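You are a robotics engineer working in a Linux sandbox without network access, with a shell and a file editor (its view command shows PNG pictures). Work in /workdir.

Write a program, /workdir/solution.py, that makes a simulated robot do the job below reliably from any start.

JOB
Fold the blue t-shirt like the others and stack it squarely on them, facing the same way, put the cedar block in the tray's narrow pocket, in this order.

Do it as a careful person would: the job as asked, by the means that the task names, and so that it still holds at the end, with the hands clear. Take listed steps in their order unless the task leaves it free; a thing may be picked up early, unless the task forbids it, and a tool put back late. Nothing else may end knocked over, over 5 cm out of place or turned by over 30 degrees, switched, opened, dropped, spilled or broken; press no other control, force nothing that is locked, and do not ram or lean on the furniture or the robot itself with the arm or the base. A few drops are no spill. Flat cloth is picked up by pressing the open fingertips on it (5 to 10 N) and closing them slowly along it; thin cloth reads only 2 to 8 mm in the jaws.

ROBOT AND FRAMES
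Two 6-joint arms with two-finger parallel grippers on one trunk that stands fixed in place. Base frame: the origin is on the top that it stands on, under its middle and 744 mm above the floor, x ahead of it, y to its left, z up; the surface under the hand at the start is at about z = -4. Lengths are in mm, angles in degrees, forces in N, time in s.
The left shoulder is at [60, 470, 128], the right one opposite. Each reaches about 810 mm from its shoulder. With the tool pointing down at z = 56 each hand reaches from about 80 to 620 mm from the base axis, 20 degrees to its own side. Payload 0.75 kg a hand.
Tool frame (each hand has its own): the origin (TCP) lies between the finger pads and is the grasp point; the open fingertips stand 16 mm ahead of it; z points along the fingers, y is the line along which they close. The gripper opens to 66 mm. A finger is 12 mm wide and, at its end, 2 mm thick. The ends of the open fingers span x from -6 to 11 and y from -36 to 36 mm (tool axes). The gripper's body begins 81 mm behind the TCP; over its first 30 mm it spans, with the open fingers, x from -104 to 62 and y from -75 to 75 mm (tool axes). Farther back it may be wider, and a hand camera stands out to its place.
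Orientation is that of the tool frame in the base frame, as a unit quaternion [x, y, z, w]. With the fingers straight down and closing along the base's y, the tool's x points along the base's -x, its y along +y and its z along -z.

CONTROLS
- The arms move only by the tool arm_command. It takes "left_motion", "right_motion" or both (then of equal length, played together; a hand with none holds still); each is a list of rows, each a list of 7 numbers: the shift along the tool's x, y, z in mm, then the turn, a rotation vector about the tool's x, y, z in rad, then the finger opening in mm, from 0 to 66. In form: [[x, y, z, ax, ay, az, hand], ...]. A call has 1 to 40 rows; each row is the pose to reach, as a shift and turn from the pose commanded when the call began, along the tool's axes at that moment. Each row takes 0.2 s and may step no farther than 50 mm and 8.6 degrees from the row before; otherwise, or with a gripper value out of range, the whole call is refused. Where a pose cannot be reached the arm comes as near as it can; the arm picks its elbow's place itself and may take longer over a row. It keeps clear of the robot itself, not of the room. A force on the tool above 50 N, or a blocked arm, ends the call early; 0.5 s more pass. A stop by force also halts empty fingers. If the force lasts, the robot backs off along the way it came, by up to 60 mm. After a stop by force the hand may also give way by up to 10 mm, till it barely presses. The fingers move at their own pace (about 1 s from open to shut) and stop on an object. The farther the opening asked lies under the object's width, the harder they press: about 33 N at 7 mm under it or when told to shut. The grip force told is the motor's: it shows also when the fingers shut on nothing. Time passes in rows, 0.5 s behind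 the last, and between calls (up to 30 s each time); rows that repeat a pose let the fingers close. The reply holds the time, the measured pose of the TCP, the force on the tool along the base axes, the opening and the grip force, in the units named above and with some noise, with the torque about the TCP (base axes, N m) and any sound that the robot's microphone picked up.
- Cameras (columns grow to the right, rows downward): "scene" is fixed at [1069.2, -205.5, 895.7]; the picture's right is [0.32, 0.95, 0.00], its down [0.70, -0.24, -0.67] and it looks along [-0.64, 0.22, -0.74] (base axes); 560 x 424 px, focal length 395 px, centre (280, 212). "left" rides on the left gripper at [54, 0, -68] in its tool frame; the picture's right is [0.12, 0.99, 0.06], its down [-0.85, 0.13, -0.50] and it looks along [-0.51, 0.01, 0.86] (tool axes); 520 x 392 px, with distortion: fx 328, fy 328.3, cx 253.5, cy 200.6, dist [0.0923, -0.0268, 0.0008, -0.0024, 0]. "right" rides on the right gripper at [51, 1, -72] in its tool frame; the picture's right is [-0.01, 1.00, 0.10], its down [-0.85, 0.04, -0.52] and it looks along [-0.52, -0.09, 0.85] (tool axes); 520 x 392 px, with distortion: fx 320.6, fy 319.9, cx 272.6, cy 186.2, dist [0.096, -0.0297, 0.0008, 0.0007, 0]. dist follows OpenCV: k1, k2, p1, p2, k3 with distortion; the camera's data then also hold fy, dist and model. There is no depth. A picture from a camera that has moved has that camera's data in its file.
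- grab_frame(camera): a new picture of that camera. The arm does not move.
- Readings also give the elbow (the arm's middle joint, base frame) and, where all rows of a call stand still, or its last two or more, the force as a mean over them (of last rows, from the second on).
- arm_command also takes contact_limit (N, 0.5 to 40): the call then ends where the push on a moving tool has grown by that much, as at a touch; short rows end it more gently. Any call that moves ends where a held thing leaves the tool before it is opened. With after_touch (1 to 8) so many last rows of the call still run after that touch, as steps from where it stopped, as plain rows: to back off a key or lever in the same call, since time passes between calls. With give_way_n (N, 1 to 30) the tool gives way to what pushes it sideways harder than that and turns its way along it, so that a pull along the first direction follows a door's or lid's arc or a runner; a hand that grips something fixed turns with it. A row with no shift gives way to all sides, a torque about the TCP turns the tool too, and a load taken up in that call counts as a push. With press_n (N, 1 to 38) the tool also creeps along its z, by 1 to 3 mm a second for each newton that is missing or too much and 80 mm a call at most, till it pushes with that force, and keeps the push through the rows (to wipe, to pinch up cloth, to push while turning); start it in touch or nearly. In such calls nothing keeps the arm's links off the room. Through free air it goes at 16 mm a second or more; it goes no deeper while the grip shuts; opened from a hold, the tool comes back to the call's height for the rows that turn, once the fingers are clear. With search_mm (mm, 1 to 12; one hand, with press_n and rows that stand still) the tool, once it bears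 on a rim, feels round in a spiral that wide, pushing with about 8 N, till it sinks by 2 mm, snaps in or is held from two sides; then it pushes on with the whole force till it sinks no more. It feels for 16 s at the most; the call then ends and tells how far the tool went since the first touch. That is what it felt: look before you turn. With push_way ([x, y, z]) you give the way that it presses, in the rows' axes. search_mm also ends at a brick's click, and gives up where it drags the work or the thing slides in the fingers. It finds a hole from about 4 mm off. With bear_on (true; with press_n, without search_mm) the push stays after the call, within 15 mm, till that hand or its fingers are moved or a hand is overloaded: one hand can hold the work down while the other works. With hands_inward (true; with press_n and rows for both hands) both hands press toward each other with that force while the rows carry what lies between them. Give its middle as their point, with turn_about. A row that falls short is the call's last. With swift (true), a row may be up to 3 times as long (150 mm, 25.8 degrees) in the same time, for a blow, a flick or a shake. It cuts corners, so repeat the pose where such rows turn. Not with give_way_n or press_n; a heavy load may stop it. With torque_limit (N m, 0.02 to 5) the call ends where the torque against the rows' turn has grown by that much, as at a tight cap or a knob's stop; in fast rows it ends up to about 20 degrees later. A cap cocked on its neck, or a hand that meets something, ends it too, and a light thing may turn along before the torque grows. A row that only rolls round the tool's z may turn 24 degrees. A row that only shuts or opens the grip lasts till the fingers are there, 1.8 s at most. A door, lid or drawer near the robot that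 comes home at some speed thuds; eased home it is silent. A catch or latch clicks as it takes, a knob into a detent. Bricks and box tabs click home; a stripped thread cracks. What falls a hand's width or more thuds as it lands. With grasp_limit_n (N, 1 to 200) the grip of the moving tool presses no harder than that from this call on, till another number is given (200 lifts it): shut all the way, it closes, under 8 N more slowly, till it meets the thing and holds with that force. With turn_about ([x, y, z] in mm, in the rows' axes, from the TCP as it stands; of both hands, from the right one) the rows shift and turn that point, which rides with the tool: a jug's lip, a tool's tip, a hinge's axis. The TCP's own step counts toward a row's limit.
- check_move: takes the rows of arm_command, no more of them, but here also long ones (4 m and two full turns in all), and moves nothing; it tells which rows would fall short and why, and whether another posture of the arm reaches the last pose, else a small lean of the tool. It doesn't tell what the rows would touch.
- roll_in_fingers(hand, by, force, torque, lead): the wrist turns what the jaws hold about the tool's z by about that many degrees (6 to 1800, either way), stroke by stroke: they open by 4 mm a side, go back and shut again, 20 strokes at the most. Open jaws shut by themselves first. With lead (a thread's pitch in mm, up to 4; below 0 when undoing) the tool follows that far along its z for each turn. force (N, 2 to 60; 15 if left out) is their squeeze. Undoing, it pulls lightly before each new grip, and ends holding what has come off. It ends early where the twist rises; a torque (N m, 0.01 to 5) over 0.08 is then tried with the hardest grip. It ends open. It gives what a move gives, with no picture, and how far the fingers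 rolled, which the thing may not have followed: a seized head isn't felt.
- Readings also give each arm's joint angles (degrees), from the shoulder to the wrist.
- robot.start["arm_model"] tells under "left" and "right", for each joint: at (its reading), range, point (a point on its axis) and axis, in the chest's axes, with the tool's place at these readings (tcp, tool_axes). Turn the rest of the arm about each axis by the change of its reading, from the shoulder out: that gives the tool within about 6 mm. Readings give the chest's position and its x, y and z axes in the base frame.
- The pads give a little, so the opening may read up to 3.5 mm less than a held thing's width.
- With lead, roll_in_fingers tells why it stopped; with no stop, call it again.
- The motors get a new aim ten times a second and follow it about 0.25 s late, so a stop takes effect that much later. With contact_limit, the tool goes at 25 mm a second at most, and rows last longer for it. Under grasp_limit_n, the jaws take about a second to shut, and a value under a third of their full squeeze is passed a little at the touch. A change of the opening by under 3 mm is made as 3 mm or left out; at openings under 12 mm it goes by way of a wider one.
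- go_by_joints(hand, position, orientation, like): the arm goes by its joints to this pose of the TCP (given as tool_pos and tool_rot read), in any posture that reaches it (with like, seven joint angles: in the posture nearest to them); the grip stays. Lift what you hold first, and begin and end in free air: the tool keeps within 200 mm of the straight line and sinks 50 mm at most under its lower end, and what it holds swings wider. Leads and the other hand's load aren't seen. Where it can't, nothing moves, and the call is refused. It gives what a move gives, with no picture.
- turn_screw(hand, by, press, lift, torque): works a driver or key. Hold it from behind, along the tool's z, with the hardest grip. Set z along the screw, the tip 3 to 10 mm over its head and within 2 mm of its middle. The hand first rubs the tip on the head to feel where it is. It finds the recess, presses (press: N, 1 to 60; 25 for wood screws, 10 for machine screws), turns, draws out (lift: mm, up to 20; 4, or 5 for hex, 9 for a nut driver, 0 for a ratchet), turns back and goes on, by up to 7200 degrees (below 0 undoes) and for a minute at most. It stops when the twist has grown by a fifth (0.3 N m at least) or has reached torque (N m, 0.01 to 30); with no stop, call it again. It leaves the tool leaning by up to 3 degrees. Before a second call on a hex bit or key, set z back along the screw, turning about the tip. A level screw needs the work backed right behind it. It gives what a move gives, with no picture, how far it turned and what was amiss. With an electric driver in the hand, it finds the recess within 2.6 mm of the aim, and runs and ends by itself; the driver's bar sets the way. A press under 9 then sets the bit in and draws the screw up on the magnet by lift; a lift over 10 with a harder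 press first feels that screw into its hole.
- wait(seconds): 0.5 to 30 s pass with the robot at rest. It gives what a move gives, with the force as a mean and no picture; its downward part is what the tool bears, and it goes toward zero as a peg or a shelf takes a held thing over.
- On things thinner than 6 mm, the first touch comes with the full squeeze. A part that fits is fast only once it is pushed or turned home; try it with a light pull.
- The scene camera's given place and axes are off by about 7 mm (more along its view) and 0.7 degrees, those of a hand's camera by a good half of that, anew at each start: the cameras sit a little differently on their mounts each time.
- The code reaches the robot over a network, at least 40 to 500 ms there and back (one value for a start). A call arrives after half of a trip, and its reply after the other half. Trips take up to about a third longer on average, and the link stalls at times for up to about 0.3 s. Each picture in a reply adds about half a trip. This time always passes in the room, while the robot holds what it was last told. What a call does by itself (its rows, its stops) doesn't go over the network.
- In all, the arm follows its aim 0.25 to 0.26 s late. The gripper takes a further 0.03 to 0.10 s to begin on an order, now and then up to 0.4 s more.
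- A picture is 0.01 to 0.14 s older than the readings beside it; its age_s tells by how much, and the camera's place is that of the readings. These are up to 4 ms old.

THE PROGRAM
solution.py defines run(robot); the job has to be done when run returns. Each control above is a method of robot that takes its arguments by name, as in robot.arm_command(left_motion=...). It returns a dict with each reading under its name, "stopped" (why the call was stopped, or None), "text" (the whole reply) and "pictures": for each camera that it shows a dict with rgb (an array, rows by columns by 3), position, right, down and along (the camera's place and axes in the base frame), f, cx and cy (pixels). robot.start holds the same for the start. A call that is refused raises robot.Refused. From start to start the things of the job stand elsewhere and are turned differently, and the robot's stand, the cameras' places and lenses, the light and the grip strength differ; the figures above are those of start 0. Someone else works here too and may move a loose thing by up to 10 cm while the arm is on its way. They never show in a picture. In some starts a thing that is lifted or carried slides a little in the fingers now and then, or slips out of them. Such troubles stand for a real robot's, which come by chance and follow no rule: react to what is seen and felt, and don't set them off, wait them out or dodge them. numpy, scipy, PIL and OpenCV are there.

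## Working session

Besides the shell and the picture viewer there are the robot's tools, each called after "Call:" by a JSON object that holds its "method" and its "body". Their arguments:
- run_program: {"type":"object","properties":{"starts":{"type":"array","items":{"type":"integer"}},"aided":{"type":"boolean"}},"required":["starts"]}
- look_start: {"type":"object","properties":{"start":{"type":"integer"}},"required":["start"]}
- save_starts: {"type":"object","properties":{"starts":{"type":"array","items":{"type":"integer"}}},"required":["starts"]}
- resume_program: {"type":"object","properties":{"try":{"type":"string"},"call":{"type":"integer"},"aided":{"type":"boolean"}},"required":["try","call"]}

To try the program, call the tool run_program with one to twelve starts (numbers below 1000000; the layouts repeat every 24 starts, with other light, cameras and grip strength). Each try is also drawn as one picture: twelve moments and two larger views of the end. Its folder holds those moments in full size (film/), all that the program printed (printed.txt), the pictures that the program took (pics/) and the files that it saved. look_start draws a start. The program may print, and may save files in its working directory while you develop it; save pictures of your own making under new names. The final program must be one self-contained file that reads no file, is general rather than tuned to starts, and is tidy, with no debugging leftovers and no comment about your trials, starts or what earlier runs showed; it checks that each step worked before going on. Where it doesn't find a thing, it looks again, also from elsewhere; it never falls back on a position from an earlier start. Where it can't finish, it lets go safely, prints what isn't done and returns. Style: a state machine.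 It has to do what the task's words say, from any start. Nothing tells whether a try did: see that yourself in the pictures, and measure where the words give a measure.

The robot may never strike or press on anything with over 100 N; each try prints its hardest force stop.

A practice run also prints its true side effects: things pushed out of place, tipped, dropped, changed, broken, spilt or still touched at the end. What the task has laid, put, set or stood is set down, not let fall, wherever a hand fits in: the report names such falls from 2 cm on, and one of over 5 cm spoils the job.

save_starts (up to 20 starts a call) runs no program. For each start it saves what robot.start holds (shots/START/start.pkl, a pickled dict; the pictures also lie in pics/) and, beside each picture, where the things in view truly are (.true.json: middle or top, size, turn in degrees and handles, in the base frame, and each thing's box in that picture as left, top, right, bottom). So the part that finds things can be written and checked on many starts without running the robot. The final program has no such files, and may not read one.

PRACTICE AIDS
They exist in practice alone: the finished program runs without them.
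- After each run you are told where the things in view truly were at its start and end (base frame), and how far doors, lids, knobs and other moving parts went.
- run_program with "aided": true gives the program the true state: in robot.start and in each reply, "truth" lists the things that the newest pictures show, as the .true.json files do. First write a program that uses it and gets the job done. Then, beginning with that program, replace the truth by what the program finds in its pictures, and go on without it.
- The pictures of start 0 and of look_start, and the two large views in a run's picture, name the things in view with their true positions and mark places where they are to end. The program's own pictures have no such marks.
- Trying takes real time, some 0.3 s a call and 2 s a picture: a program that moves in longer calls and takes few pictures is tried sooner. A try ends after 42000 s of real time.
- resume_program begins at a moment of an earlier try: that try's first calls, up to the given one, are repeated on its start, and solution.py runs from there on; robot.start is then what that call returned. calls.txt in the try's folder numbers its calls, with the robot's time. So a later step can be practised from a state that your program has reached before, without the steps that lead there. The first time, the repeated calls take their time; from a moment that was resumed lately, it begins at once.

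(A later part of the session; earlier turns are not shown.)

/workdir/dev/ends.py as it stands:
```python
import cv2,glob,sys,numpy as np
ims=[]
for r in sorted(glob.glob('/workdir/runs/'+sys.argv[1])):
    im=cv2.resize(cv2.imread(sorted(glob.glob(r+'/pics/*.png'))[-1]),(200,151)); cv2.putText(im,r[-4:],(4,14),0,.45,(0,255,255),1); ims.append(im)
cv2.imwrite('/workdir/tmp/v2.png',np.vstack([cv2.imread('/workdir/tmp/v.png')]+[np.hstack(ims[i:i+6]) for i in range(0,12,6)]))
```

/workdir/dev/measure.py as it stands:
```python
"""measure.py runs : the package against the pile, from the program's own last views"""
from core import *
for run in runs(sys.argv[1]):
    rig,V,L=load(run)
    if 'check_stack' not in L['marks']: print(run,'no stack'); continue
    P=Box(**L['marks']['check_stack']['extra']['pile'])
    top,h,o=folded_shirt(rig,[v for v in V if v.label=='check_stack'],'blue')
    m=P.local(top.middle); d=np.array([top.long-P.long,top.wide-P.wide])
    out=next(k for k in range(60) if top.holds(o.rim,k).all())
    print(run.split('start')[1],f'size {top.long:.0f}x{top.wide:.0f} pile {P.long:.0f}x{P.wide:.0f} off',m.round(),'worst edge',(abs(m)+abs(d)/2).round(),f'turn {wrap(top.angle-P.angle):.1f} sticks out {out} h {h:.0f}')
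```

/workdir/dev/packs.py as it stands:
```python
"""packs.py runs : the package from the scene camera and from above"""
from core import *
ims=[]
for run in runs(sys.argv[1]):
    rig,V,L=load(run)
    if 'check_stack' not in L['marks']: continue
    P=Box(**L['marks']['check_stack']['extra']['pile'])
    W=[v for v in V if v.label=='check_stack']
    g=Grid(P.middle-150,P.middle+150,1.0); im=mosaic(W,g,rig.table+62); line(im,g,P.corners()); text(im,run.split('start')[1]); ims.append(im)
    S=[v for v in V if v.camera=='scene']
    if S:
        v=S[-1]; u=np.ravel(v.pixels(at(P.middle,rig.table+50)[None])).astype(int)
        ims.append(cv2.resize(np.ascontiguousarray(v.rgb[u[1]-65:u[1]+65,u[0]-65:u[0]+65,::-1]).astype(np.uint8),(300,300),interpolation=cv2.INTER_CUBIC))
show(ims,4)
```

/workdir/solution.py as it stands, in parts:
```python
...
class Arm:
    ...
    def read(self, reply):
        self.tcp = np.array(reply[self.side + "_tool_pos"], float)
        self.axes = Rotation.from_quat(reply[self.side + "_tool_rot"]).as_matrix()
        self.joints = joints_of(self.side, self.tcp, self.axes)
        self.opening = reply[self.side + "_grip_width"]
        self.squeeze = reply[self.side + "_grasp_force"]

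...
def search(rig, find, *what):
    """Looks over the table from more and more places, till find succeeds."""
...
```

```bash
cd /workdir/dev && cat halves.py; python3 halves.py '081_*'; cat g6.py; grep -A22 '== stack' ../runs/080_start6045/dev.txt | tail -5; sed -n '/== stack/,/== smooth/p' ../runs/080_start6045/dev.txt | tail -20
```

```text
from core import *
ims=[]
for run in runs(sys.argv[1]):
    rig,V,L=load(run)
    if 'stack' not in L['marks']: continue
    K=[k for k in L['marks'] if k.startswith('halve')]; m=L['marks'][K[-1]]
    W=[v for v in V if v.n<=m['n']][-6:]; X=[v for v in V if v.label=='stack'][:6]; out=[]
    for views,a in (W,0),(X,-45):
        T={}
        for v in views: T.update(v.truth)
        sh=find_shirt(rig,views); B=Body(sh,a); P=Box(B.origin,B.angle,0,0)
        loc=lambda p:np.round(P.local(np.array(p)[...,:2])).astype(int)
        o=f"l{B.long:.0f} w{B.width:.0f} edges {[int(loc(sh.edge(B.point(60,s),B.along))[0]) for s in (-80,0,80)]}"
        if T: b=T['blue whale t-shirt']; o+=f" neck {loc(b['neck'])} hem {loc(b['own_corners'])[:2,0]}"
        out.append(o)
        g=Grid(sh.middle-290,sh.middle+290,2.0); im=mosaic(views,g,rig.table+4); text(im,run.split('start')[1]); line(im,g,[B.point(0,-100),B.point(0,100)]); ims.append(im)
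    print(run.split('/')[-1].replace('start',''),' | '.join(out))
show(ims,6)
081_6067 l422 w286 edges [414, 396, 405] | l219 w307 edges [204, 217, 205]
081_6068 l425 w301 edges [404, 408, 411] | l218 w313 edges [203, 210, 209]
081_6069 l402 w281 edges [390, 376, 399] | l218 w314 edges [211, 211, 212]
081_6070 l438 w291 edges [421, 429, 421] | l220 w313 edges [211, 212, 213]
081_6071 l431 w297 edges [414, 411, 407] | l222 w310 edges [208, 219, 210]
081_6072 l423 w292 edges [407, 405, 405] | l213 w324 edges [208, 205, 208]
081_6073 l434 w293 edges [417, 426, 420] | l223 w314 edges [206, 211, 212]
081_6074 l402 w302 edges [397, 381, 391] | l228 w316 edges [207, 220, 214]
081_6075 l436 w282 edges [415, 428, 417] | l218 w312 edges [202, 213, 209]
081_6076 l429 w271 edges [404, 405, 415] | l218 w316 edges [211, 216, 212]
081_6077 l434 w292 edges [416, 422, 418] | l228 w321 edges [205, 220, 214]
081_6078 l436 w293 edges [408, 424, 419] | l222 w313 edges [210, 210, 210]
_smooth = Job.smooth
def smooth(self):
    r = _smooth(self); self.rig.robot.grab_frame('scene'); return r
Job.smooth = smooth
    r [314.8  17.1  22.1] d=[-1.8 -0.6 -4.5] yaw=10 lean=[-1.  7.] F=[2.1, 4.0, 1.7] w=43.6 g=0.1
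[210] stack rows=2 t=300.2 real=743   
    l [191.1 143.    6.3] d=[-1.6 -0.3 -0.3] yaw=-45 lean=[ 13. -13.] F=[-1.2, -0.9, 3.1] w=37.5 g=0.0
    r [316.2  19.   12.2] d=[-0.5  1.3  5.6] yaw=10 lean=[-1.  7.] F=[0.2, 0.4, 2.2] w=43.6 g=0.0
[211] stack rows=9 t=303.1 real=766 {'press_n': 7.0}  
    ~ shift_seen [-3. -3.]
[209] stack rows=3 t=299.2 real=739   
    l [193.2 143.3  26.4] d=[ 0.4  0.  -0.2] yaw=-45 lean=[ 13. -13.] F=[-0.2, 0.2, 2.3] w=37.5 g=0.1
    r [314.8  17.1  22.1] d=[-1.8 -0.6 -4.5] yaw=10 lean=[-1.  7.] F=[2.1, 4.0, 1.7] w=43.6 g=0.1
[210] stack rows=2 t=300.2 real=743   
    l [191.1 143.    6.3] d=[-1.6 -0.3 -0.3] yaw=-45 lean=[ 13. -13.] F=[-1.2, -0.9, 3.1] w=37.5 g=0.0
    r [316.2  19.   12.2] d=[-0.5  1.3  5.6] yaw=10 lean=[-1.  7.] F=[0.2, 0.4, 2.2] w=43.6 g=0.0
[211] stack rows=9 t=303.1 real=766 {'press_n': 7.0}  
    l [195.3 140.7   1.9] d=[ 2.5 -2.6 -4.7] yaw=-45 lean=[ 13. -13.] F=[-1.0, 0.2, 7.3] w=3.6 g=8.9
    r [318.3  36.8  -3.3] d=[  4.4   3.3 -10. ] yaw=10 lean=[-1.  7.] F=[-3.5, -7.7, 2.3] w=4.2 g=9.6
[212] stack rows=3 t=304.2 real=778 {'grasp_limit_n': 16.0}  
    l [195.1 140.7   1.8] d=[ 0.6 -1.   1.8] yaw=-45 lean=[ 13. -13.] F=[-1.1, 1.1, 7.1] w=3.2 g=16.2
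    r [318.7  38.1  -3.2] d=[ 4.   2.4 14.1] yaw=10 lean=[-1.  7.] F=[0.8, 0.4, 6.0] w=3.9 g=15.7
[213] stack rows=20 t=308.8 real=820   
    l [ 271.1 -111.9  376.2] d=[ 1.   1.9 -2.4] yaw=-96 lean=[ 11. -55.] F=[-3.8, 7.8, -5.4] w=3.0 g=15.6
    r [ 260.1 -274.8  383.6] d=[1.8 1.4 5. ] yaw=-61 lean=[ 2. 18.] F=[3.6, 3.0, 3.5] w=3.7 g=15.9
[214] stack rows=20 t=313.4 real=860   
    l [ 268.2 -111.1  125.5] d=[ 0.1  2.5 -3.1] yaw=-96 lean=[  8. -20.] F=[0.4, -0.5, -3.3] w=24.0 g=0.0
    r [ 276.2 -278.7  137.5] d=[ 3.9 -0.9  8.9] yaw=-61 lean=[12. 17.] F=[0.6, -0.2, -3.0] w=23.6 g=0.0
== smooth 214
```

View /workdir/tmp/v.png

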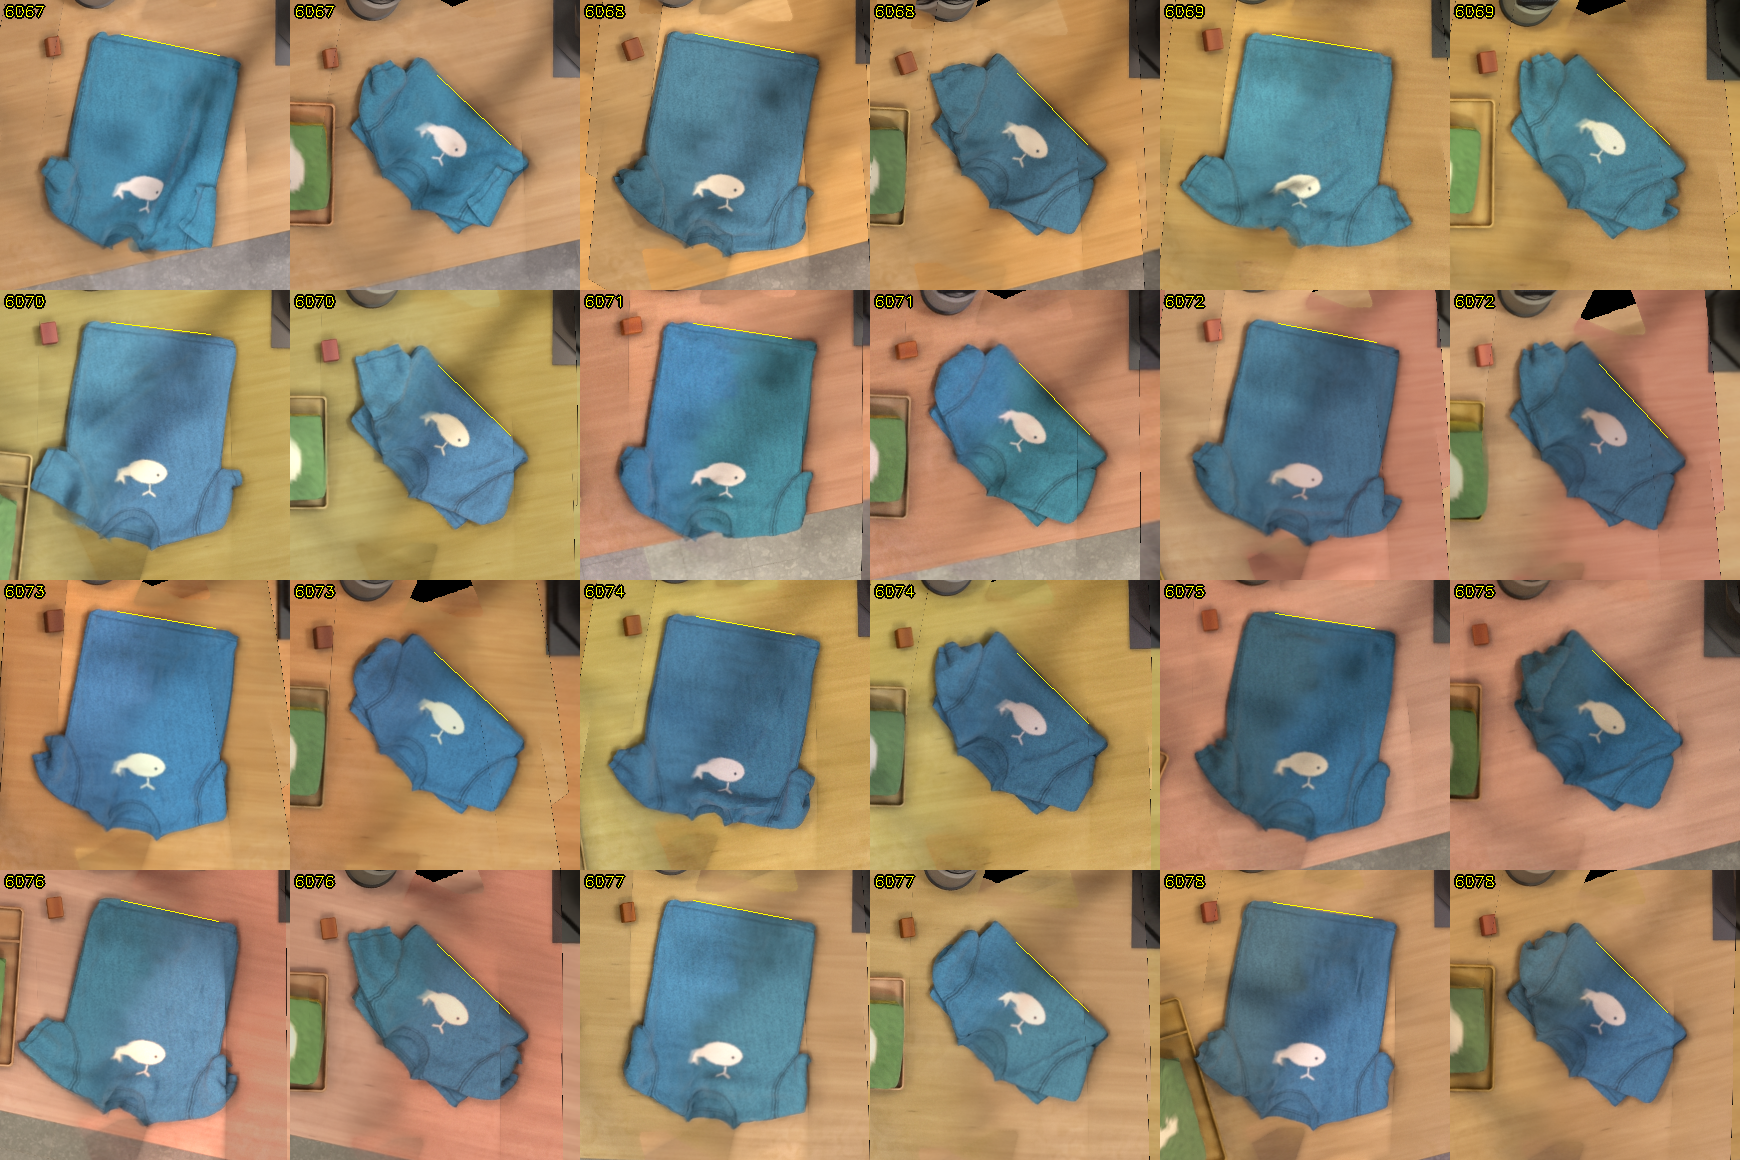

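```bash
cd /workdir/dev && cat grips.py; python3 - <<'E'
import glob,re,collections,numpy as np,os
D=collections.defaultdict(list)
for f in sorted(glob.glob('/workdir/runs/*/dev.txt')):
    src=open(os.path.dirname(f)+'/solution.py').read()
    if 'class Tap' not in src: continue
    L=open(f).read().split('\n')
    for i,l in enumerate(L):
        if 'press_n' in l and l.startswith('['):
            st=l.split()[1]
            for m in L[i+1:i+3]:
                g=re.match(r'\s+([lr]) .*w=([\d.]+) g=([\d.]+)',m)
                if g and float(g[2])>1 and int(f.split('/')[-2][:3])>=35: D[st,g[1]].append(float(g[3]))
for k,v in sorted(D.items()): print(k,len(v),np.percentile(v,[0,10,25,50,75,100]).round(1))
E
```

```text
import sys,glob,re
for g in sys.argv[1:]:
  for run in sorted(glob.glob('/workdir/runs/'+g)):
    try: L=open(run+'/dev.txt').read().split('\n')
    except: continue
    calls=[]
    for l in L:
        m=re.match(r'\[(\d+)\] (\S+) rows=(\d+) t=([\d.]+)(.*)',l)
        if m: calls.append([m.group(2),'press' in l,{},float(m.group(4))])
        m=re.match(r'\s+([lr]) \[.*w=([\d.-]+) g=([\d.-]+)',l)
        if m and calls: calls[-1][2][m.group(1)]=(float(m.group(2)),float(m.group(3)))
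    out=[]
    for i,c in enumerate(calls):
        if c[1]:
            s=c[0][:4]+' %.1fs'%(c[3]-calls[i-1][3])
            for k,(w,f) in c[2].items():
                s+=' %s%.1f/%.0f'%(k,w,f)
                n=calls[i+1][2].get(k) if i+1<len(calls) else None
                if n and n[0]<10: s+='>%.1f/%.0f'%n
            out.append(s)
    print(run.split('/')[-1],' | '.join(out))
('draw_out', 'l') 27 [ 4.1  6.  20.8 28.3 33.  33.6]
('halve', 'l') 27 [ 3.2  3.5  4.   6.  27.  33.3]
('halve', 'r') 27 [ 2.8  3.2  3.9  4.9  9.8 33.2]
('lay_flat', 'l') 27 [19.8 21.2 27.1 32.6 33.  33.4]
('lay_flat', 'r') 27 [19.8 20.9 27.4 32.7 33.1 33.5]
('spread', 'l') 29 [ 2.7  3.7  7.6 27.  32.9 33.5]
('spread', 'r') 29 [ 3.9  5.3  6.5 20.8 32.3 33.2]
('stack', 'l') 28 [ 6.5  7.1 10.  17.5 30.9 33.4]
('stack', 'r') 28 [ 3.1  3.3  5.2  6.2  9.8 33.5]
```

```bash
cd /workdir && cmp solution.py runs/081_start6075/solution.py && echo same
```

```text
same
```

Call:
{"method": "run_program", "body": {"starts": [6079,6080,6081,6082,6083,6084,6085,6086,6087,6088,6089,6090], "aided": false}}

```text
start 6079: the program ran to its end; ended at 436 s after 301 calls; force stops 0; side effects: none; picture: runs/085_start6079/film.png
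truly, at the start (base frame, mm): blue whale t-shirt middle [611.0, 355.0, 28.0], its own corners (two of the hem, then the upper outer ends) [[582.0, 336.0, 6.0], [609.0, 335.0, -1.0], [688.0, 285.0, -2.0], [560.0, 445.0, -1.0]], the middle of its top edge [649.0, 382.0, -1.0], 21% lying open; cedar block middle [449.0, 430.0, 8.0], turned 146.0 degrees; tray's narrow pocket top [327.0, -396.0, 2.0], turned 88.0 degrees; folded green t-shirt middle [478.0, -402.0, 32.0]; bamboo wardrobe tray middle [446.0, -400.0, 5.0], turned 88.0 degrees; folded yellow t-shirt middle [480.0, -399.0, 12.0]
truly, at the end (base frame, mm): blue whale t-shirt middle [494.0, -395.0, 52.0], its own corners (two of the hem, then the upper outer ends) [[397.0, -421.0, 43.0], [404.0, -358.0, 42.0], [453.0, -424.0, 50.0], [471.0, -353.0, 39.0]], the middle of its top edge [382.0, -398.0, 44.0], 28% lying open; cedar block middle [332.0, -388.0, 12.0], turned -89.0 degrees; tray's narrow pocket top [331.0, -388.0, 2.0], turned 92.0 degrees; folded green t-shirt middle [480.0, -392.0, 30.0]; bamboo wardrobe tray middle [450.0, -385.0, 5.0], turned 92.0 degrees; folded yellow t-shirt middle [483.0, -390.0, 11.0]
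Done.

start 6080: the program ran to its end; ended at 420 s after 284 calls; force stops 0; side effects: none; picture: runs/085_start6080/film.png
truly, at the start (base frame, mm): blue whale t-shirt middle [427.0, 371.0, 25.0], its own corners (two of the hem, then the upper outer ends) [[393.0, 370.0, 3.0], [416.0, 356.0, -4.0], [457.0, 272.0, -4.0], [430.0, 475.0, -4.0]], the middle of its top edge [474.0, 375.0, -4.0], 21% lying open; cedar block middle [335.0, 411.0, 5.0], turned -22.0 degrees; tray's narrow pocket top [336.0, -322.0, 0.0], turned 80.0 degrees; folded green t-shirt middle [495.0, -352.0, 29.0]; bamboo wardrobe tray middle [462.0, -345.0, 3.0], turned 80.0 degrees; folded yellow t-shirt middle [498.0, -350.0, 9.0]
truly, at the end (base frame, mm): blue whale t-shirt middle [518.0, -353.0, 49.0], its own corners (two of the hem, then the upper outer ends) [[416.0, -363.0, 40.0], [436.0, -298.0, 43.0], [465.0, -371.0, 48.0], [516.0, -310.0, 38.0]], the middle of its top edge [407.0, -341.0, 42.0], 28% lying open; cedar block middle [345.0, -323.0, 10.0], turned -99.0 degrees; tray's narrow pocket top [344.0, -321.0, 0.0], turned 80.0 degrees; folded green t-shirt middle [505.0, -350.0, 28.0]; bamboo wardrobe tray middle [470.0, -342.0, 3.0], turned 80.0 degrees; folded yellow t-shirt middle [508.0, -348.0, 9.0]
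Done.

start 6081: the program ran to its end; ended at 486 s after 281 calls; force stops 0; side effects: none; picture: runs/085_start6081/film.png
truly, at the start (base frame, mm): blue whale t-shirt middle [418.0, 425.0, 23.0], its own corners (two of the hem, then the upper outer ends) [[387.0, 411.0, 1.0], [413.0, 406.0, -6.0], [482.0, 343.0, -6.0], [384.0, 522.0, -6.0]], the middle of its top edge [460.0, 445.0, -6.0], 22% lying open; cedar block middle [249.0, 303.0, 5.0], turned 10.0 degrees; tray's narrow pocket top [234.0, -342.0, -2.0], turned 92.0 degrees; folded green t-shirt middle [399.0, -339.0, 27.0]; folded yellow t-shirt middle [401.0, -336.0, 8.0]; bamboo wardrobe tray middle [364.0, -339.0, 1.0], turned 92.0 degrees
truly, at the end (base frame, mm): blue whale t-shirt middle [406.0, -339.0, 49.0], its own corners (two of the hem, then the upper outer ends) [[296.0, -374.0, 38.0], [319.0, -309.0, 38.0], [369.0, -345.0, 53.0], [375.0, -295.0, 35.0]], the middle of its top edge [297.0, -340.0, 46.0], 28% lying open; cedar block middle [239.0, -345.0, 10.0], turned -88.0 degrees; tray's narrow pocket top [242.0, -341.0, -2.0], turned 92.0 degrees; folded green t-shirt middle [407.0, -340.0, 26.0]; folded yellow t-shirt middle [409.0, -337.0, 7.0]; bamboo wardrobe tray middle [371.0, -337.0, 1.0], turned 92.0 degrees
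Done.

start 6082: the program ran to its end; ended at 434 s after 339 calls; force stops 0; side effects: none; picture: runs/085_start6082/film.png
truly, at the start (base frame, mm): blue whale t-shirt middle [275.0, 383.0, 21.0], its own corners (two of the hem, then the upper outer ends) [[243.0, 374.0, -2.0], [268.0, 365.0, -9.0], [327.0, 292.0, -9.0], [256.0, 484.0, -8.0]], the middle of its top edge [320.0, 396.0, -8.0], 21% lying open; cedar block middle [118.0, 346.0, 1.0], turned 148.0 degrees; tray's narrow pocket top [310.0, -428.0, -5.0], turned 113.0 degrees; folded green t-shirt middle [453.0, -367.0, 25.0]; bamboo wardrobe tray middle [422.0, -379.0, -2.0], turned 113.0 degrees; folded yellow t-shirt middle [454.0, -364.0, 5.0]
truly, at the end (base frame, mm): blue whale t-shirt middle [467.0, -348.0, 46.0], its own corners (two of the hem, then the upper outer ends) [[380.0, -426.0, 36.0], [360.0, -330.0, 39.0], [448.0, -375.0, 46.0], [447.0, -316.0, 33.0]], the middle of its top edge [371.0, -397.0, 43.0], 28% lying open; cedar block middle [306.0, -421.0, 6.0], turned 98.0 degrees; tray's narrow pocket top [313.0, -419.0, -5.0], turned 115.0 degrees; folded green t-shirt middle [457.0, -356.0, 23.0]; bamboo wardrobe tray middle [424.0, -367.0, -2.0], turned 115.0 degrees; folded yellow t-shirt middle [458.0, -354.0, 4.0]
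fetch_tray: a move ended early: stopped in row 5 (right hand): the held thing left the tool; the commanded pose is now the measured one
Done.

start 6083: the program ran to its end; ended at 416 s after 278 calls; force stops 0; side effects: none; picture: runs/085_start6083/film.png
truly, at the start (base frame, mm): blue whale t-shirt middle [621.0, 252.0, 22.0], its own corners (two of the hem, then the upper outer ends) [[588.0, 245.0, 0.0], [613.0, 235.0, -7.0], [668.0, 159.0, -7.0], [607.0, 355.0, -6.0]], the middle of its top edge [667.0, 264.0, -6.0], 21% lying open; cedar block middle [421.0, 310.0, 4.0], turned 159.0 degrees; tray's narrow pocket top [263.0, -390.0, -3.0], turned 59.0 degrees
truly, at the end (base frame, mm): blue whale t-shirt middle [436.0, -479.0, 47.0], its own corners (two of the hem, then the upper outer ends) [[323.0, -443.0, 38.0], [381.0, -400.0, 39.0], [379.0, -490.0, 47.0], [452.0, -424.0, 34.0]], the middle of its top edge [340.0, -431.0, 45.0], 26% lying open; cedar block middle [273.0, -386.0, 9.0], turned 61.0 degrees; tray's narrow pocket top [274.0, -385.0, -3.0], turned 61.0 degrees; folded green t-shirt middle [423.0, -470.0, 26.0]; bamboo wardrobe tray middle [390.0, -451.0, 0.0], turned 61.0 degrees; folded yellow t-shirt middle [425.0, -469.0, 7.0]
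Done.

start 6084: the program ran to its end; ended at 423 s after 270 calls; force stops 0; side effects: none; picture: runs/085_start6084/film.png
truly, at the start (base frame, mm): blue whale t-shirt middle [566.0, 341.0, 21.0], its own corners (two of the hem, then the upper outer ends) [[533.0, 333.0, -1.0], [558.0, 324.0, -8.0], [616.0, 250.0, -8.0], [548.0, 443.0, -8.0]], the middle of its top edge [611.0, 354.0, -7.0], 21% lying open; cedar block middle [349.0, 348.0, 2.0], turned 131.0 degrees; tray's narrow pocket top [457.0, -386.0, -4.0], turned 89.0 degrees
truly, at the end (base frame, mm): blue whale t-shirt middle [623.0, -385.0, 46.0], its own corners (two of the hem, then the upper outer ends) [[517.0, -427.0, 36.0], [532.0, -347.0, 36.0], [594.0, -414.0, 43.0], [593.0, -349.0, 35.0]], the middle of its top edge [510.0, -387.0, 41.0], 29% lying open; cedar block middle [466.0, -383.0, 7.0], turned -90.0 degrees; tray's narrow pocket top [463.0, -382.0, -4.0], turned 90.0 degrees; bamboo wardrobe tray middle [581.0, -381.0, -2.0], turned 90.0 degrees; folded green t-shirt middle [612.0, -385.0, 24.0]; folded yellow t-shirt middle [614.0, -383.0, 5.0]
Done.

start 6085: the program ran to its end; ended at 482 s after 292 calls; force stops 0; side effects: none; picture: runs/085_start6085/film.png
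truly, at the start (base frame, mm): blue whale t-shirt middle [484.0, 461.0, 24.0], its own corners (two of the hem, then the upper outer ends) [[453.0, 447.0, 2.0], [479.0, 443.0, -5.0], [549.0, 380.0, -5.0], [449.0, 559.0, -5.0]], the middle of its top edge [526.0, 482.0, -5.0], 21% lying open; cedar block middle [335.0, 424.0, 5.0], turned 54.0 degrees; tray's narrow pocket top [468.0, -338.0, -2.0], turned 71.0 degrees; folded green t-shirt middle [610.0, -388.0, 28.0]; bamboo wardrobe tray middle [580.0, -376.0, 1.0], turned 71.0 degrees; folded yellow t-shirt middle [613.0, -386.0, 8.0]
truly, at the end (base frame, mm): blue whale t-shirt middle [621.0, -391.0, 49.0], its own corners (two of the hem, then the upper outer ends) [[503.0, -379.0, 38.0], [545.0, -336.0, 39.0], [578.0, -419.0, 49.0], [627.0, -342.0, 35.0]], the middle of its top edge [521.0, -354.0, 44.0], 26% lying open; cedar block middle [478.0, -333.0, 9.0], turned -116.0 degrees; tray's narrow pocket top [479.0, -333.0, -2.0], turned 72.0 degrees; folded green t-shirt middle [620.0, -383.0, 26.0]; bamboo wardrobe tray middle [591.0, -370.0, 1.0], turned 72.0 degrees; folded yellow t-shirt middle [623.0, -381.0, 8.0]
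park_block: the cedar block is not in sight
Done.

start 6086: the program ran to its end; ended at 431 s after 284 calls; force stops 0; side effects: none; picture: runs/085_start6086/film.png
truly, at the start (base frame, mm): blue whale t-shirt middle [610.0, 398.0, 22.0], its own corners (two of the hem, then the upper outer ends) [[577.0, 389.0, 0.0], [602.0, 380.0, -7.0], [660.0, 307.0, -7.0], [592.0, 500.0, -7.0]], the middle of its top edge [655.0, 411.0, -7.0], 21% lying open; cedar block middle [409.0, 402.0, 3.0], turned -41.0 degrees; tray's narrow pocket top [292.0, -483.0, -3.0], turned 117.0 degrees
truly, at the end (base frame, mm): blue whale t-shirt middle [445.0, -390.0, 47.0], its own corners (two of the hem, then the upper outer ends) [[362.0, -467.0, 37.0], [344.0, -375.0, 39.0], [420.0, -408.0, 46.0], [407.0, -360.0, 31.0]], the middle of its top edge [346.0, -442.0, 41.0], 27% lying open; cedar block middle [289.0, -467.0, 8.0], turned 118.0 degrees; tray's narrow pocket top [289.0, -466.0, -3.0], turned 118.0 degrees; folded green t-shirt middle [437.0, -395.0, 24.0]; bamboo wardrobe tray middle [402.0, -406.0, 0.0], turned 118.0 degrees; folded yellow t-shirt middle [438.0, -392.0, 6.0]
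Done.

start 6087: the program ran to its end; ended at 394 s after 281 calls; force stops 0; side effects: none; picture: runs/085_start6087/film.png
truly, at the start (base frame, mm): blue whale t-shirt middle [495.0, 348.0, 29.0], its own corners (two of the hem, then the upper outer ends) [[470.0, 326.0, 7.0], [496.0, 328.0, 0.0], [580.0, 287.0, -1.0], [435.0, 432.0, 0.0]], the middle of its top edge [530.0, 379.0, 0.0], 21% lying open; cedar block middle [354.0, 332.0, 9.0], turned -40.0 degrees; tray's narrow pocket top [338.0, -435.0, 3.0], turned 87.0 degrees; folded green t-shirt middle [497.0, -443.0, 33.0]; bamboo wardrobe tray middle [463.0, -441.0, 6.0], turned 87.0 degrees; folded yellow t-shirt middle [499.0, -441.0, 13.0]
truly, at the end (base frame, mm): blue whale t-shirt middle [514.0, -442.0, 53.0], its own corners (two of the hem, then the upper outer ends) [[397.0, -473.0, 44.0], [413.0, -393.0, 44.0], [475.0, -459.0, 53.0], [508.0, -398.0, 40.0]], the middle of its top edge [410.0, -440.0, 54.0], 28% lying open; cedar block middle [340.0, -426.0, 14.0], turned 87.0 degrees; tray's narrow pocket top [340.0, -426.0, 3.0], turned 88.0 degrees; folded green t-shirt middle [500.0, -439.0, 31.0]; bamboo wardrobe tray middle [466.0, -430.0, 6.0], turned 88.0 degrees; folded yellow t-shirt middle [502.0, -437.0, 13.0]
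Done.

start 6088: the program ran to its end; ended at 506 s after 283 calls; force stops 0; side effects: none; picture: runs/085_start6088/film.png
truly, at the start (base frame, mm): blue whale t-shirt middle [300.0, 407.0, 28.0], its own corners (two of the hem, then the upper outer ends) [[268.0, 399.0, 6.0], [292.0, 390.0, -1.0], [349.0, 315.0, -1.0], [285.0, 509.0, 0.0]], the middle of its top edge [346.0, 419.0, 0.0], 21% lying open; cedar block middle [257.0, 307.0, 8.0], turned 170.0 degrees; tray's narrow pocket top [273.0, -365.0, 3.0], turned 94.0 degrees; folded green t-shirt middle [437.0, -355.0, 33.0]; folded yellow t-shirt middle [439.0, -353.0, 13.0]; bamboo wardrobe tray middle [402.0, -356.0, 6.0], turned 94.0 degrees
truly, at the end (base frame, mm): blue whale t-shirt middle [454.0, -344.0, 54.0], its own corners (two of the hem, then the upper outer ends) [[360.0, -370.0, 44.0], [365.0, -308.0, 52.0], [405.0, -378.0, 51.0], [428.0, -300.0, 41.0]], the middle of its top edge [341.0, -348.0, 45.0], 28% lying open; cedar block middle [282.0, -360.0, 13.0], turned 98.0 degrees; tray's narrow pocket top [279.0, -355.0, 3.0], turned 94.0 degrees; folded green t-shirt middle [443.0, -344.0, 31.0]; bamboo wardrobe tray middle [407.0, -345.0, 6.0], turned 94.0 degrees; folded yellow t-shirt middle [445.0, -341.0, 12.0]
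Done.

start 6089: the program ran to its end; ended at 422 s after 288 calls; force stops 0; side effects: none; picture: runs/085_start6089/film.png
truly, at the start (base frame, mm): blue whale t-shirt middle [581.0, 341.0, 30.0], its own corners (two of the hem, then the upper outer ends) [[549.0, 332.0, 8.0], [574.0, 323.0, 1.0], [635.0, 252.0, 1.0], [560.0, 443.0, 1.0]], the middle of its top edge [626.0, 356.0, 1.0], 21% lying open; cedar block middle [416.0, 396.0, 10.0], turned -104.0 degrees; tray's narrow pocket top [287.0, -400.0, 5.0], turned 78.0 degrees
truly, at the end (base frame, mm): blue whale t-shirt middle [463.0, -436.0, 54.0], its own corners (two of the hem, then the upper outer ends) [[359.0, -430.0, 46.0], [385.0, -353.0, 46.0], [408.0, -446.0, 57.0], [467.0, -386.0, 41.0]], the middle of its top edge [357.0, -413.0, 52.0], 27% lying open; cedar block middle [298.0, -383.0, 16.0], turned 78.0 degrees; tray's narrow pocket top [297.0, -383.0, 5.0], turned 80.0 degrees; folded green t-shirt middle [450.0, -431.0, 33.0]; folded yellow t-shirt middle [452.0, -430.0, 14.0]; bamboo wardrobe tray middle [426.0, -405.0, 8.0], turned 80.0 degrees
Done.

start 6090: the program ran to its end; ended at 512 s after 273 calls; force stops 0; side effects: none; picture: runs/085_start6090/film.png
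truly, at the start (base frame, mm): blue whale t-shirt middle [504.0, 247.0, 21.0], its own corners (two of the hem, then the upper outer ends) [[471.0, 252.0, -1.0], [490.0, 234.0, -8.0], [513.0, 143.0, -8.0], [529.0, 347.0, -8.0]], the middle of its top edge [551.0, 241.0, -8.0], 22% lying open; cedar block middle [290.0, 323.0, 1.0], turned -166.0 degrees; tray's narrow pocket top [230.0, -559.0, -5.0], turned 107.0 degrees
truly, at the end (base frame, mm): blue whale t-shirt middle [381.0, -510.0, 45.0], its own corners (two of the hem, then the upper outer ends) [[297.0, -560.0, 36.0], [274.0, -495.0, 36.0], [359.0, -554.0, 45.0], [359.0, -478.0, 34.0]], the middle of its top edge [273.0, -541.0, 40.0], 28% lying open; cedar block middle [236.0, -548.0, 6.0], turned 106.0 degrees; tray's narrow pocket top [233.0, -550.0, -5.0], turned 109.0 degrees; folded green t-shirt middle [372.0, -507.0, 24.0]; folded yellow t-shirt middle [372.0, -504.0, 5.0]; bamboo wardrobe tray middle [343.0, -512.0, -2.0], turned 109.0 degrees
Done.
```

Call:
{"method": "save_starts", "body": {"starts": [6079,6080,6081,6082,6083,6084,6085,6086,6087,6088,6089,6090]}}

```text
shots/6079: start.pkl, pics/000_scene.true.json, pics/000_right.true.json, pics/000_left.true.json
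shots/6080: start.pkl, pics/000_scene.true.json, pics/000_right.true.json, pics/000_left.true.json
shots/6081: start.pkl, pics/000_scene.true.json, pics/000_right.true.json, pics/000_left.true.json
shots/6082: start.pkl, pics/000_scene.true.json, pics/000_right.true.json, pics/000_left.true.json
shots/6083: start.pkl, pics/000_scene.true.json, pics/000_right.true.json, pics/000_left.true.json
shots/6084: start.pkl, pics/000_scene.true.json, pics/000_right.true.json, pics/000_left.true.json
shots/6085: start.pkl, pics/000_scene.true.json, pics/000_right.true.json, pics/000_left.true.json
shots/6086: start.pkl, pics/000_scene.true.json, pics/000_right.true.json, pics/000_left.true.json
shots/6087: start.pkl, pics/000_scene.true.json, pics/000_right.true.json, pics/000_left.true.json
shots/6088: start.pkl, pics/000_scene.true.json, pics/000_right.true.json, pics/000_left.true.json
shots/6089: start.pkl, pics/000_scene.true.json, pics/000_right.true.json, pics/000_left.true.json
shots/6090: start.pkl, pics/000_scene.true.json, pics/000_right.true.json, pics/000_left.true.json
```

```bash
cd /workdir; ls runs | grep ^085 | timeout 540 xargs -P2 -n1 python3 dev/replay.py | grep -v 'after press'
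```

```text
/workdir/runs/085_start6079
Done.
/workdir/runs/085_start6080
Done.
/workdir/runs/085_start6081
Done.
/workdir/runs/085_start6082
Done.
/workdir/runs/085_start6083
Done.
/workdir/runs/085_start6084
Done.
/workdir/runs/085_start6085
park_block: the cedar block is not in sight
Done.
/workdir/runs/085_start6086
Done.
/workdir/runs/085_start6087
Done.
/workdir/runs/085_start6089
Done.
/workdir/runs/085_start6088
Done.
/workdir/runs/085_start6090
Done.
```

```bash
cd /workdir/dev && python3 packs.py '085_*'; python3 measure.py '085_*'; python3 ends.py '085_*'
```

```text
6079 size 208x183 pile 214x180 off [-7.  1.] worst edge [10.  2.] turn -0.2 sticks out 4 h 72
6080 size 209x190 pile 215x179 off [-6. -2.] worst edge [9. 7.] turn -1.9 sticks out 6 h 66
6081 size 208x186 pile 212x178 off [ 4. -4.] worst edge [6. 7.] turn -3.7 sticks out 4 h 74
6082 size 211x182 pile 215x179 off [-5. -1.] worst edge [7. 3.] turn -3.2 sticks out 7 h 74
6083 size 203x168 pile 217x178 off [-9.  2.] worst edge [15.  7.] turn -2.9 sticks out 6 h 74
6084 size 217x194 pile 215x181 off [-3. -2.] worst edge [4. 8.] turn -0.9 sticks out 5 h 68
6085 size 209x170 pile 212x178 off [1. 5.] worst edge [3. 8.] turn -2.9 sticks out 4 h 74
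6086 size 204x185 pile 216x178 off [-2.  0.] worst edge [8. 4.] turn -5.6 sticks out 6 h 74
6087 size 211x187 pile 215x179 off [-9.  1.] worst edge [11.  5.] turn -1.0 sticks out 6 h 68
6088 size 209x175 pile 213x178 off [-4. -0.] worst edge [6. 2.] turn -2.2 sticks out 5 h 76
6089 size 212x183 pile 217x180 off [-8. -2.] worst edge [10.  3.] turn -3.9 sticks out 4 h 68
6090 size 205x183 pile 212x179 off [2. 5.] worst edge [5. 6.] turn -2.4 sticks out 4 h 70
```

View /workdir/tmp/v2.png

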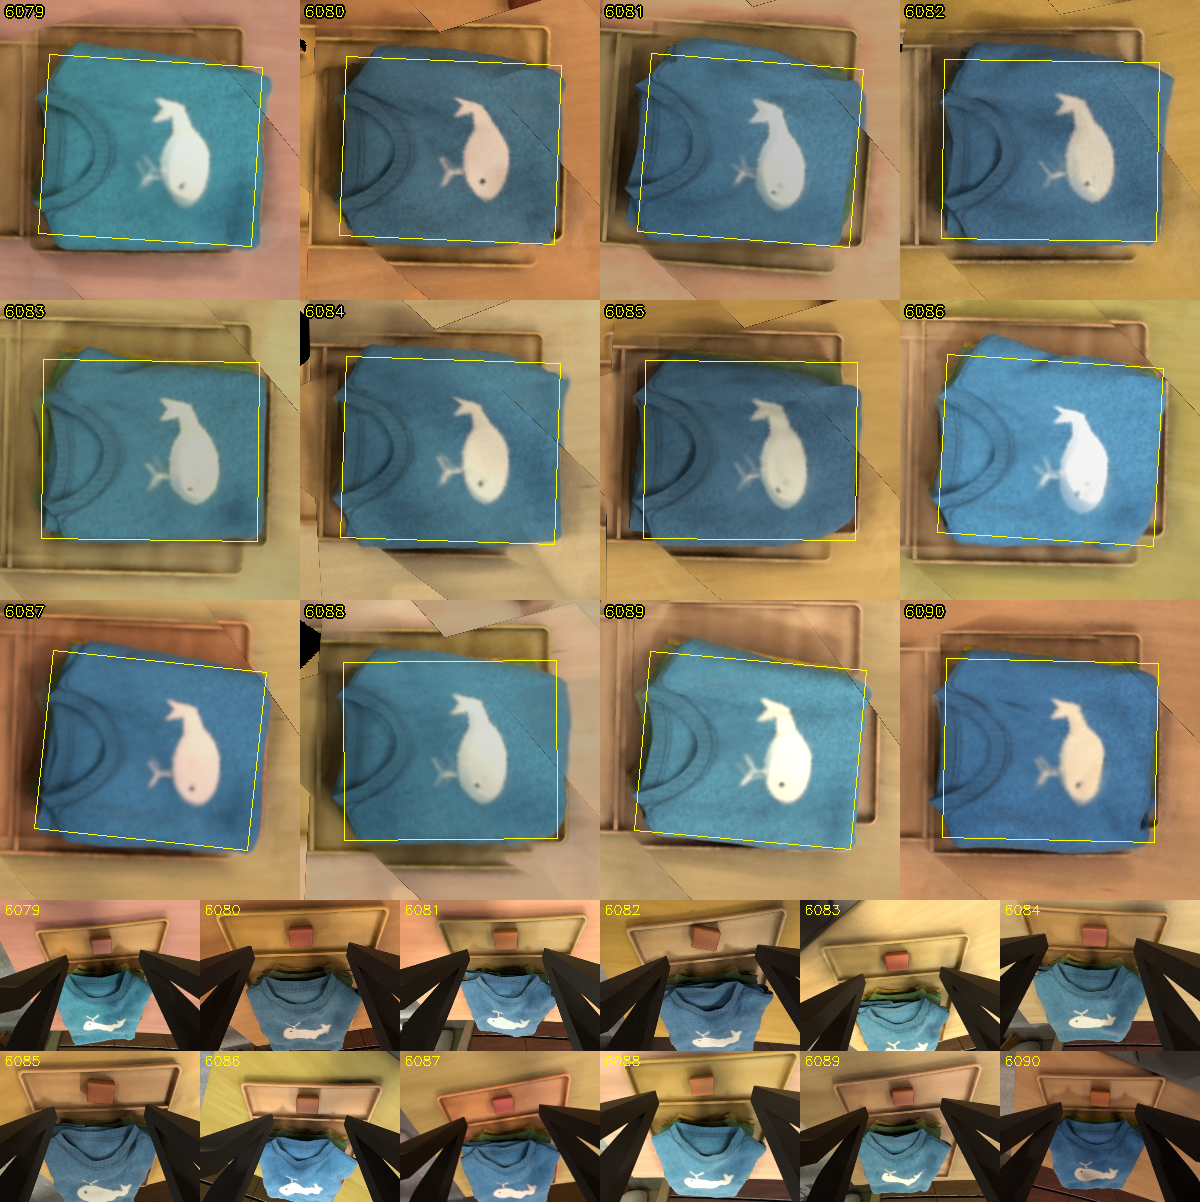

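```bash
cd /workdir && cmp solution.py runs/085_start6090/solution.py && echo "same as run"; grep -nE '^\s*(import|from) ' solution.py; grep -nE 'open\(|pickle|truth|imwrite|\.save|sleep|print\(' solution.py; grep -n '#' solution.py; python3 - <<'E'
import ast,re,collections
s=open('/workdir/solution.py').read(); t=ast.parse(s)
names=[n.name for n in ast.walk(t) if isinstance(n,(ast.FunctionDef,ast.ClassDef))]+[x.id for n in t.body if isinstance(n,ast.Assign) for x in ast.walk(n.targets[0]) if isinstance(x,ast.Name)]+[a.asname or a.name for n in t.body if isinstance(n,(ast.Import,ast.ImportFrom)) for a in n.names]
c=collections.Counter(re.findall(r'\w+',s)); print('unused:',[n for n in names if c[n]<2])
print([d for n in ast.walk(t) if isinstance(n,(ast.Module,ast.FunctionDef,ast.ClassDef)) and (d:=ast.get_docstring(n)) and re.search(r'trial|\bstarts?\b|\bruns?\b|earlier|debug',d)])
print(ast.get_docstring(t))
E
```

```text
same as run
14:from collections import Counter
15:from contextlib import suppress
16:from copy import copy
17:from dataclasses import dataclass, field, replace
18:from itertools import product
20:import cv2
21:import numpy as np
22:from scipy import ndimage
23:from scipy.optimize import least_squares, minimize
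24:from scipy.spatial.transform import Rotation
1182:                print(f"{state}: {trouble}")
1185:        print("Not done: " + "; ".join(sorted(self.undone)) if self.undone else "Done.")
34:# ---------------------------------------------------------------- geometry
107:# ---------------------------------------------------------------- the arms
110:LOW_CAMERA = 34.0  # the lean from which a hand's camera comes down on the cloth
308:# ---------------------------------------------------------------- the cameras
396:# ---------------------------------------------------------------- calibration
514:# ---------------------------------------------------------------- outlines on the table
560:        # Overexposed wood loses its red, and would pass for green.
644:# ---------------------------------------------------------------- the block, the pile and the tray
649:BLOCK_FACES = {(38.0, 28.0): 1.0, (38.0, 21.0): 0.85, (30.0, 22.0): 0.8}  # each with how readily it is taken for the top
862:# ---------------------------------------------------------------- looking
934:# ---------------------------------------------------------------- handling
975:    # The fingers stop short on a soft bunch, unless they are told a force to hold it with.
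1095:    # The soft arm bears down as it pushes outward, so it is held higher there.
1144:# ---------------------------------------------------------------- the job
1335:        # The right hand's outer finger starts on the bare table, so that it gathers the hem as well as the shoulder.
1336:        # Where the edge slopes away, the hem lies hidden behind the shoulder, and the hand reaches farther in.
unused: []
['A raster over the table: rows run along x, columns along y.', 'From 0 to 1, how well the edges found on the rim of a box run along all four of its sides.', 'Where a line from start along way leaves the outline.']
Folds the blue t-shirt onto the pile in the tray, then puts the cedar block in the tray's narrow pocket.

The states of Job, in their usual order:
    gauge, survey                      calibrate both arms on the table's grain, measure the tray and the pile
    park_block                         set the block aside, out of the shirt's way
    draw_out, spread, lay_flat, halve  open the shirt and fold it in half; inspect picks each of these by what it sees
    fetch_tray, stack, smooth          slide the pile within reach of both hands and lay the shirt on it, sides under
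    check_stack, return_tray           measure the stack and slide the tray back to its place
    place_block                        set the block down in the pocket

Lengths are in mm and angles in degrees, in the base frame.
```

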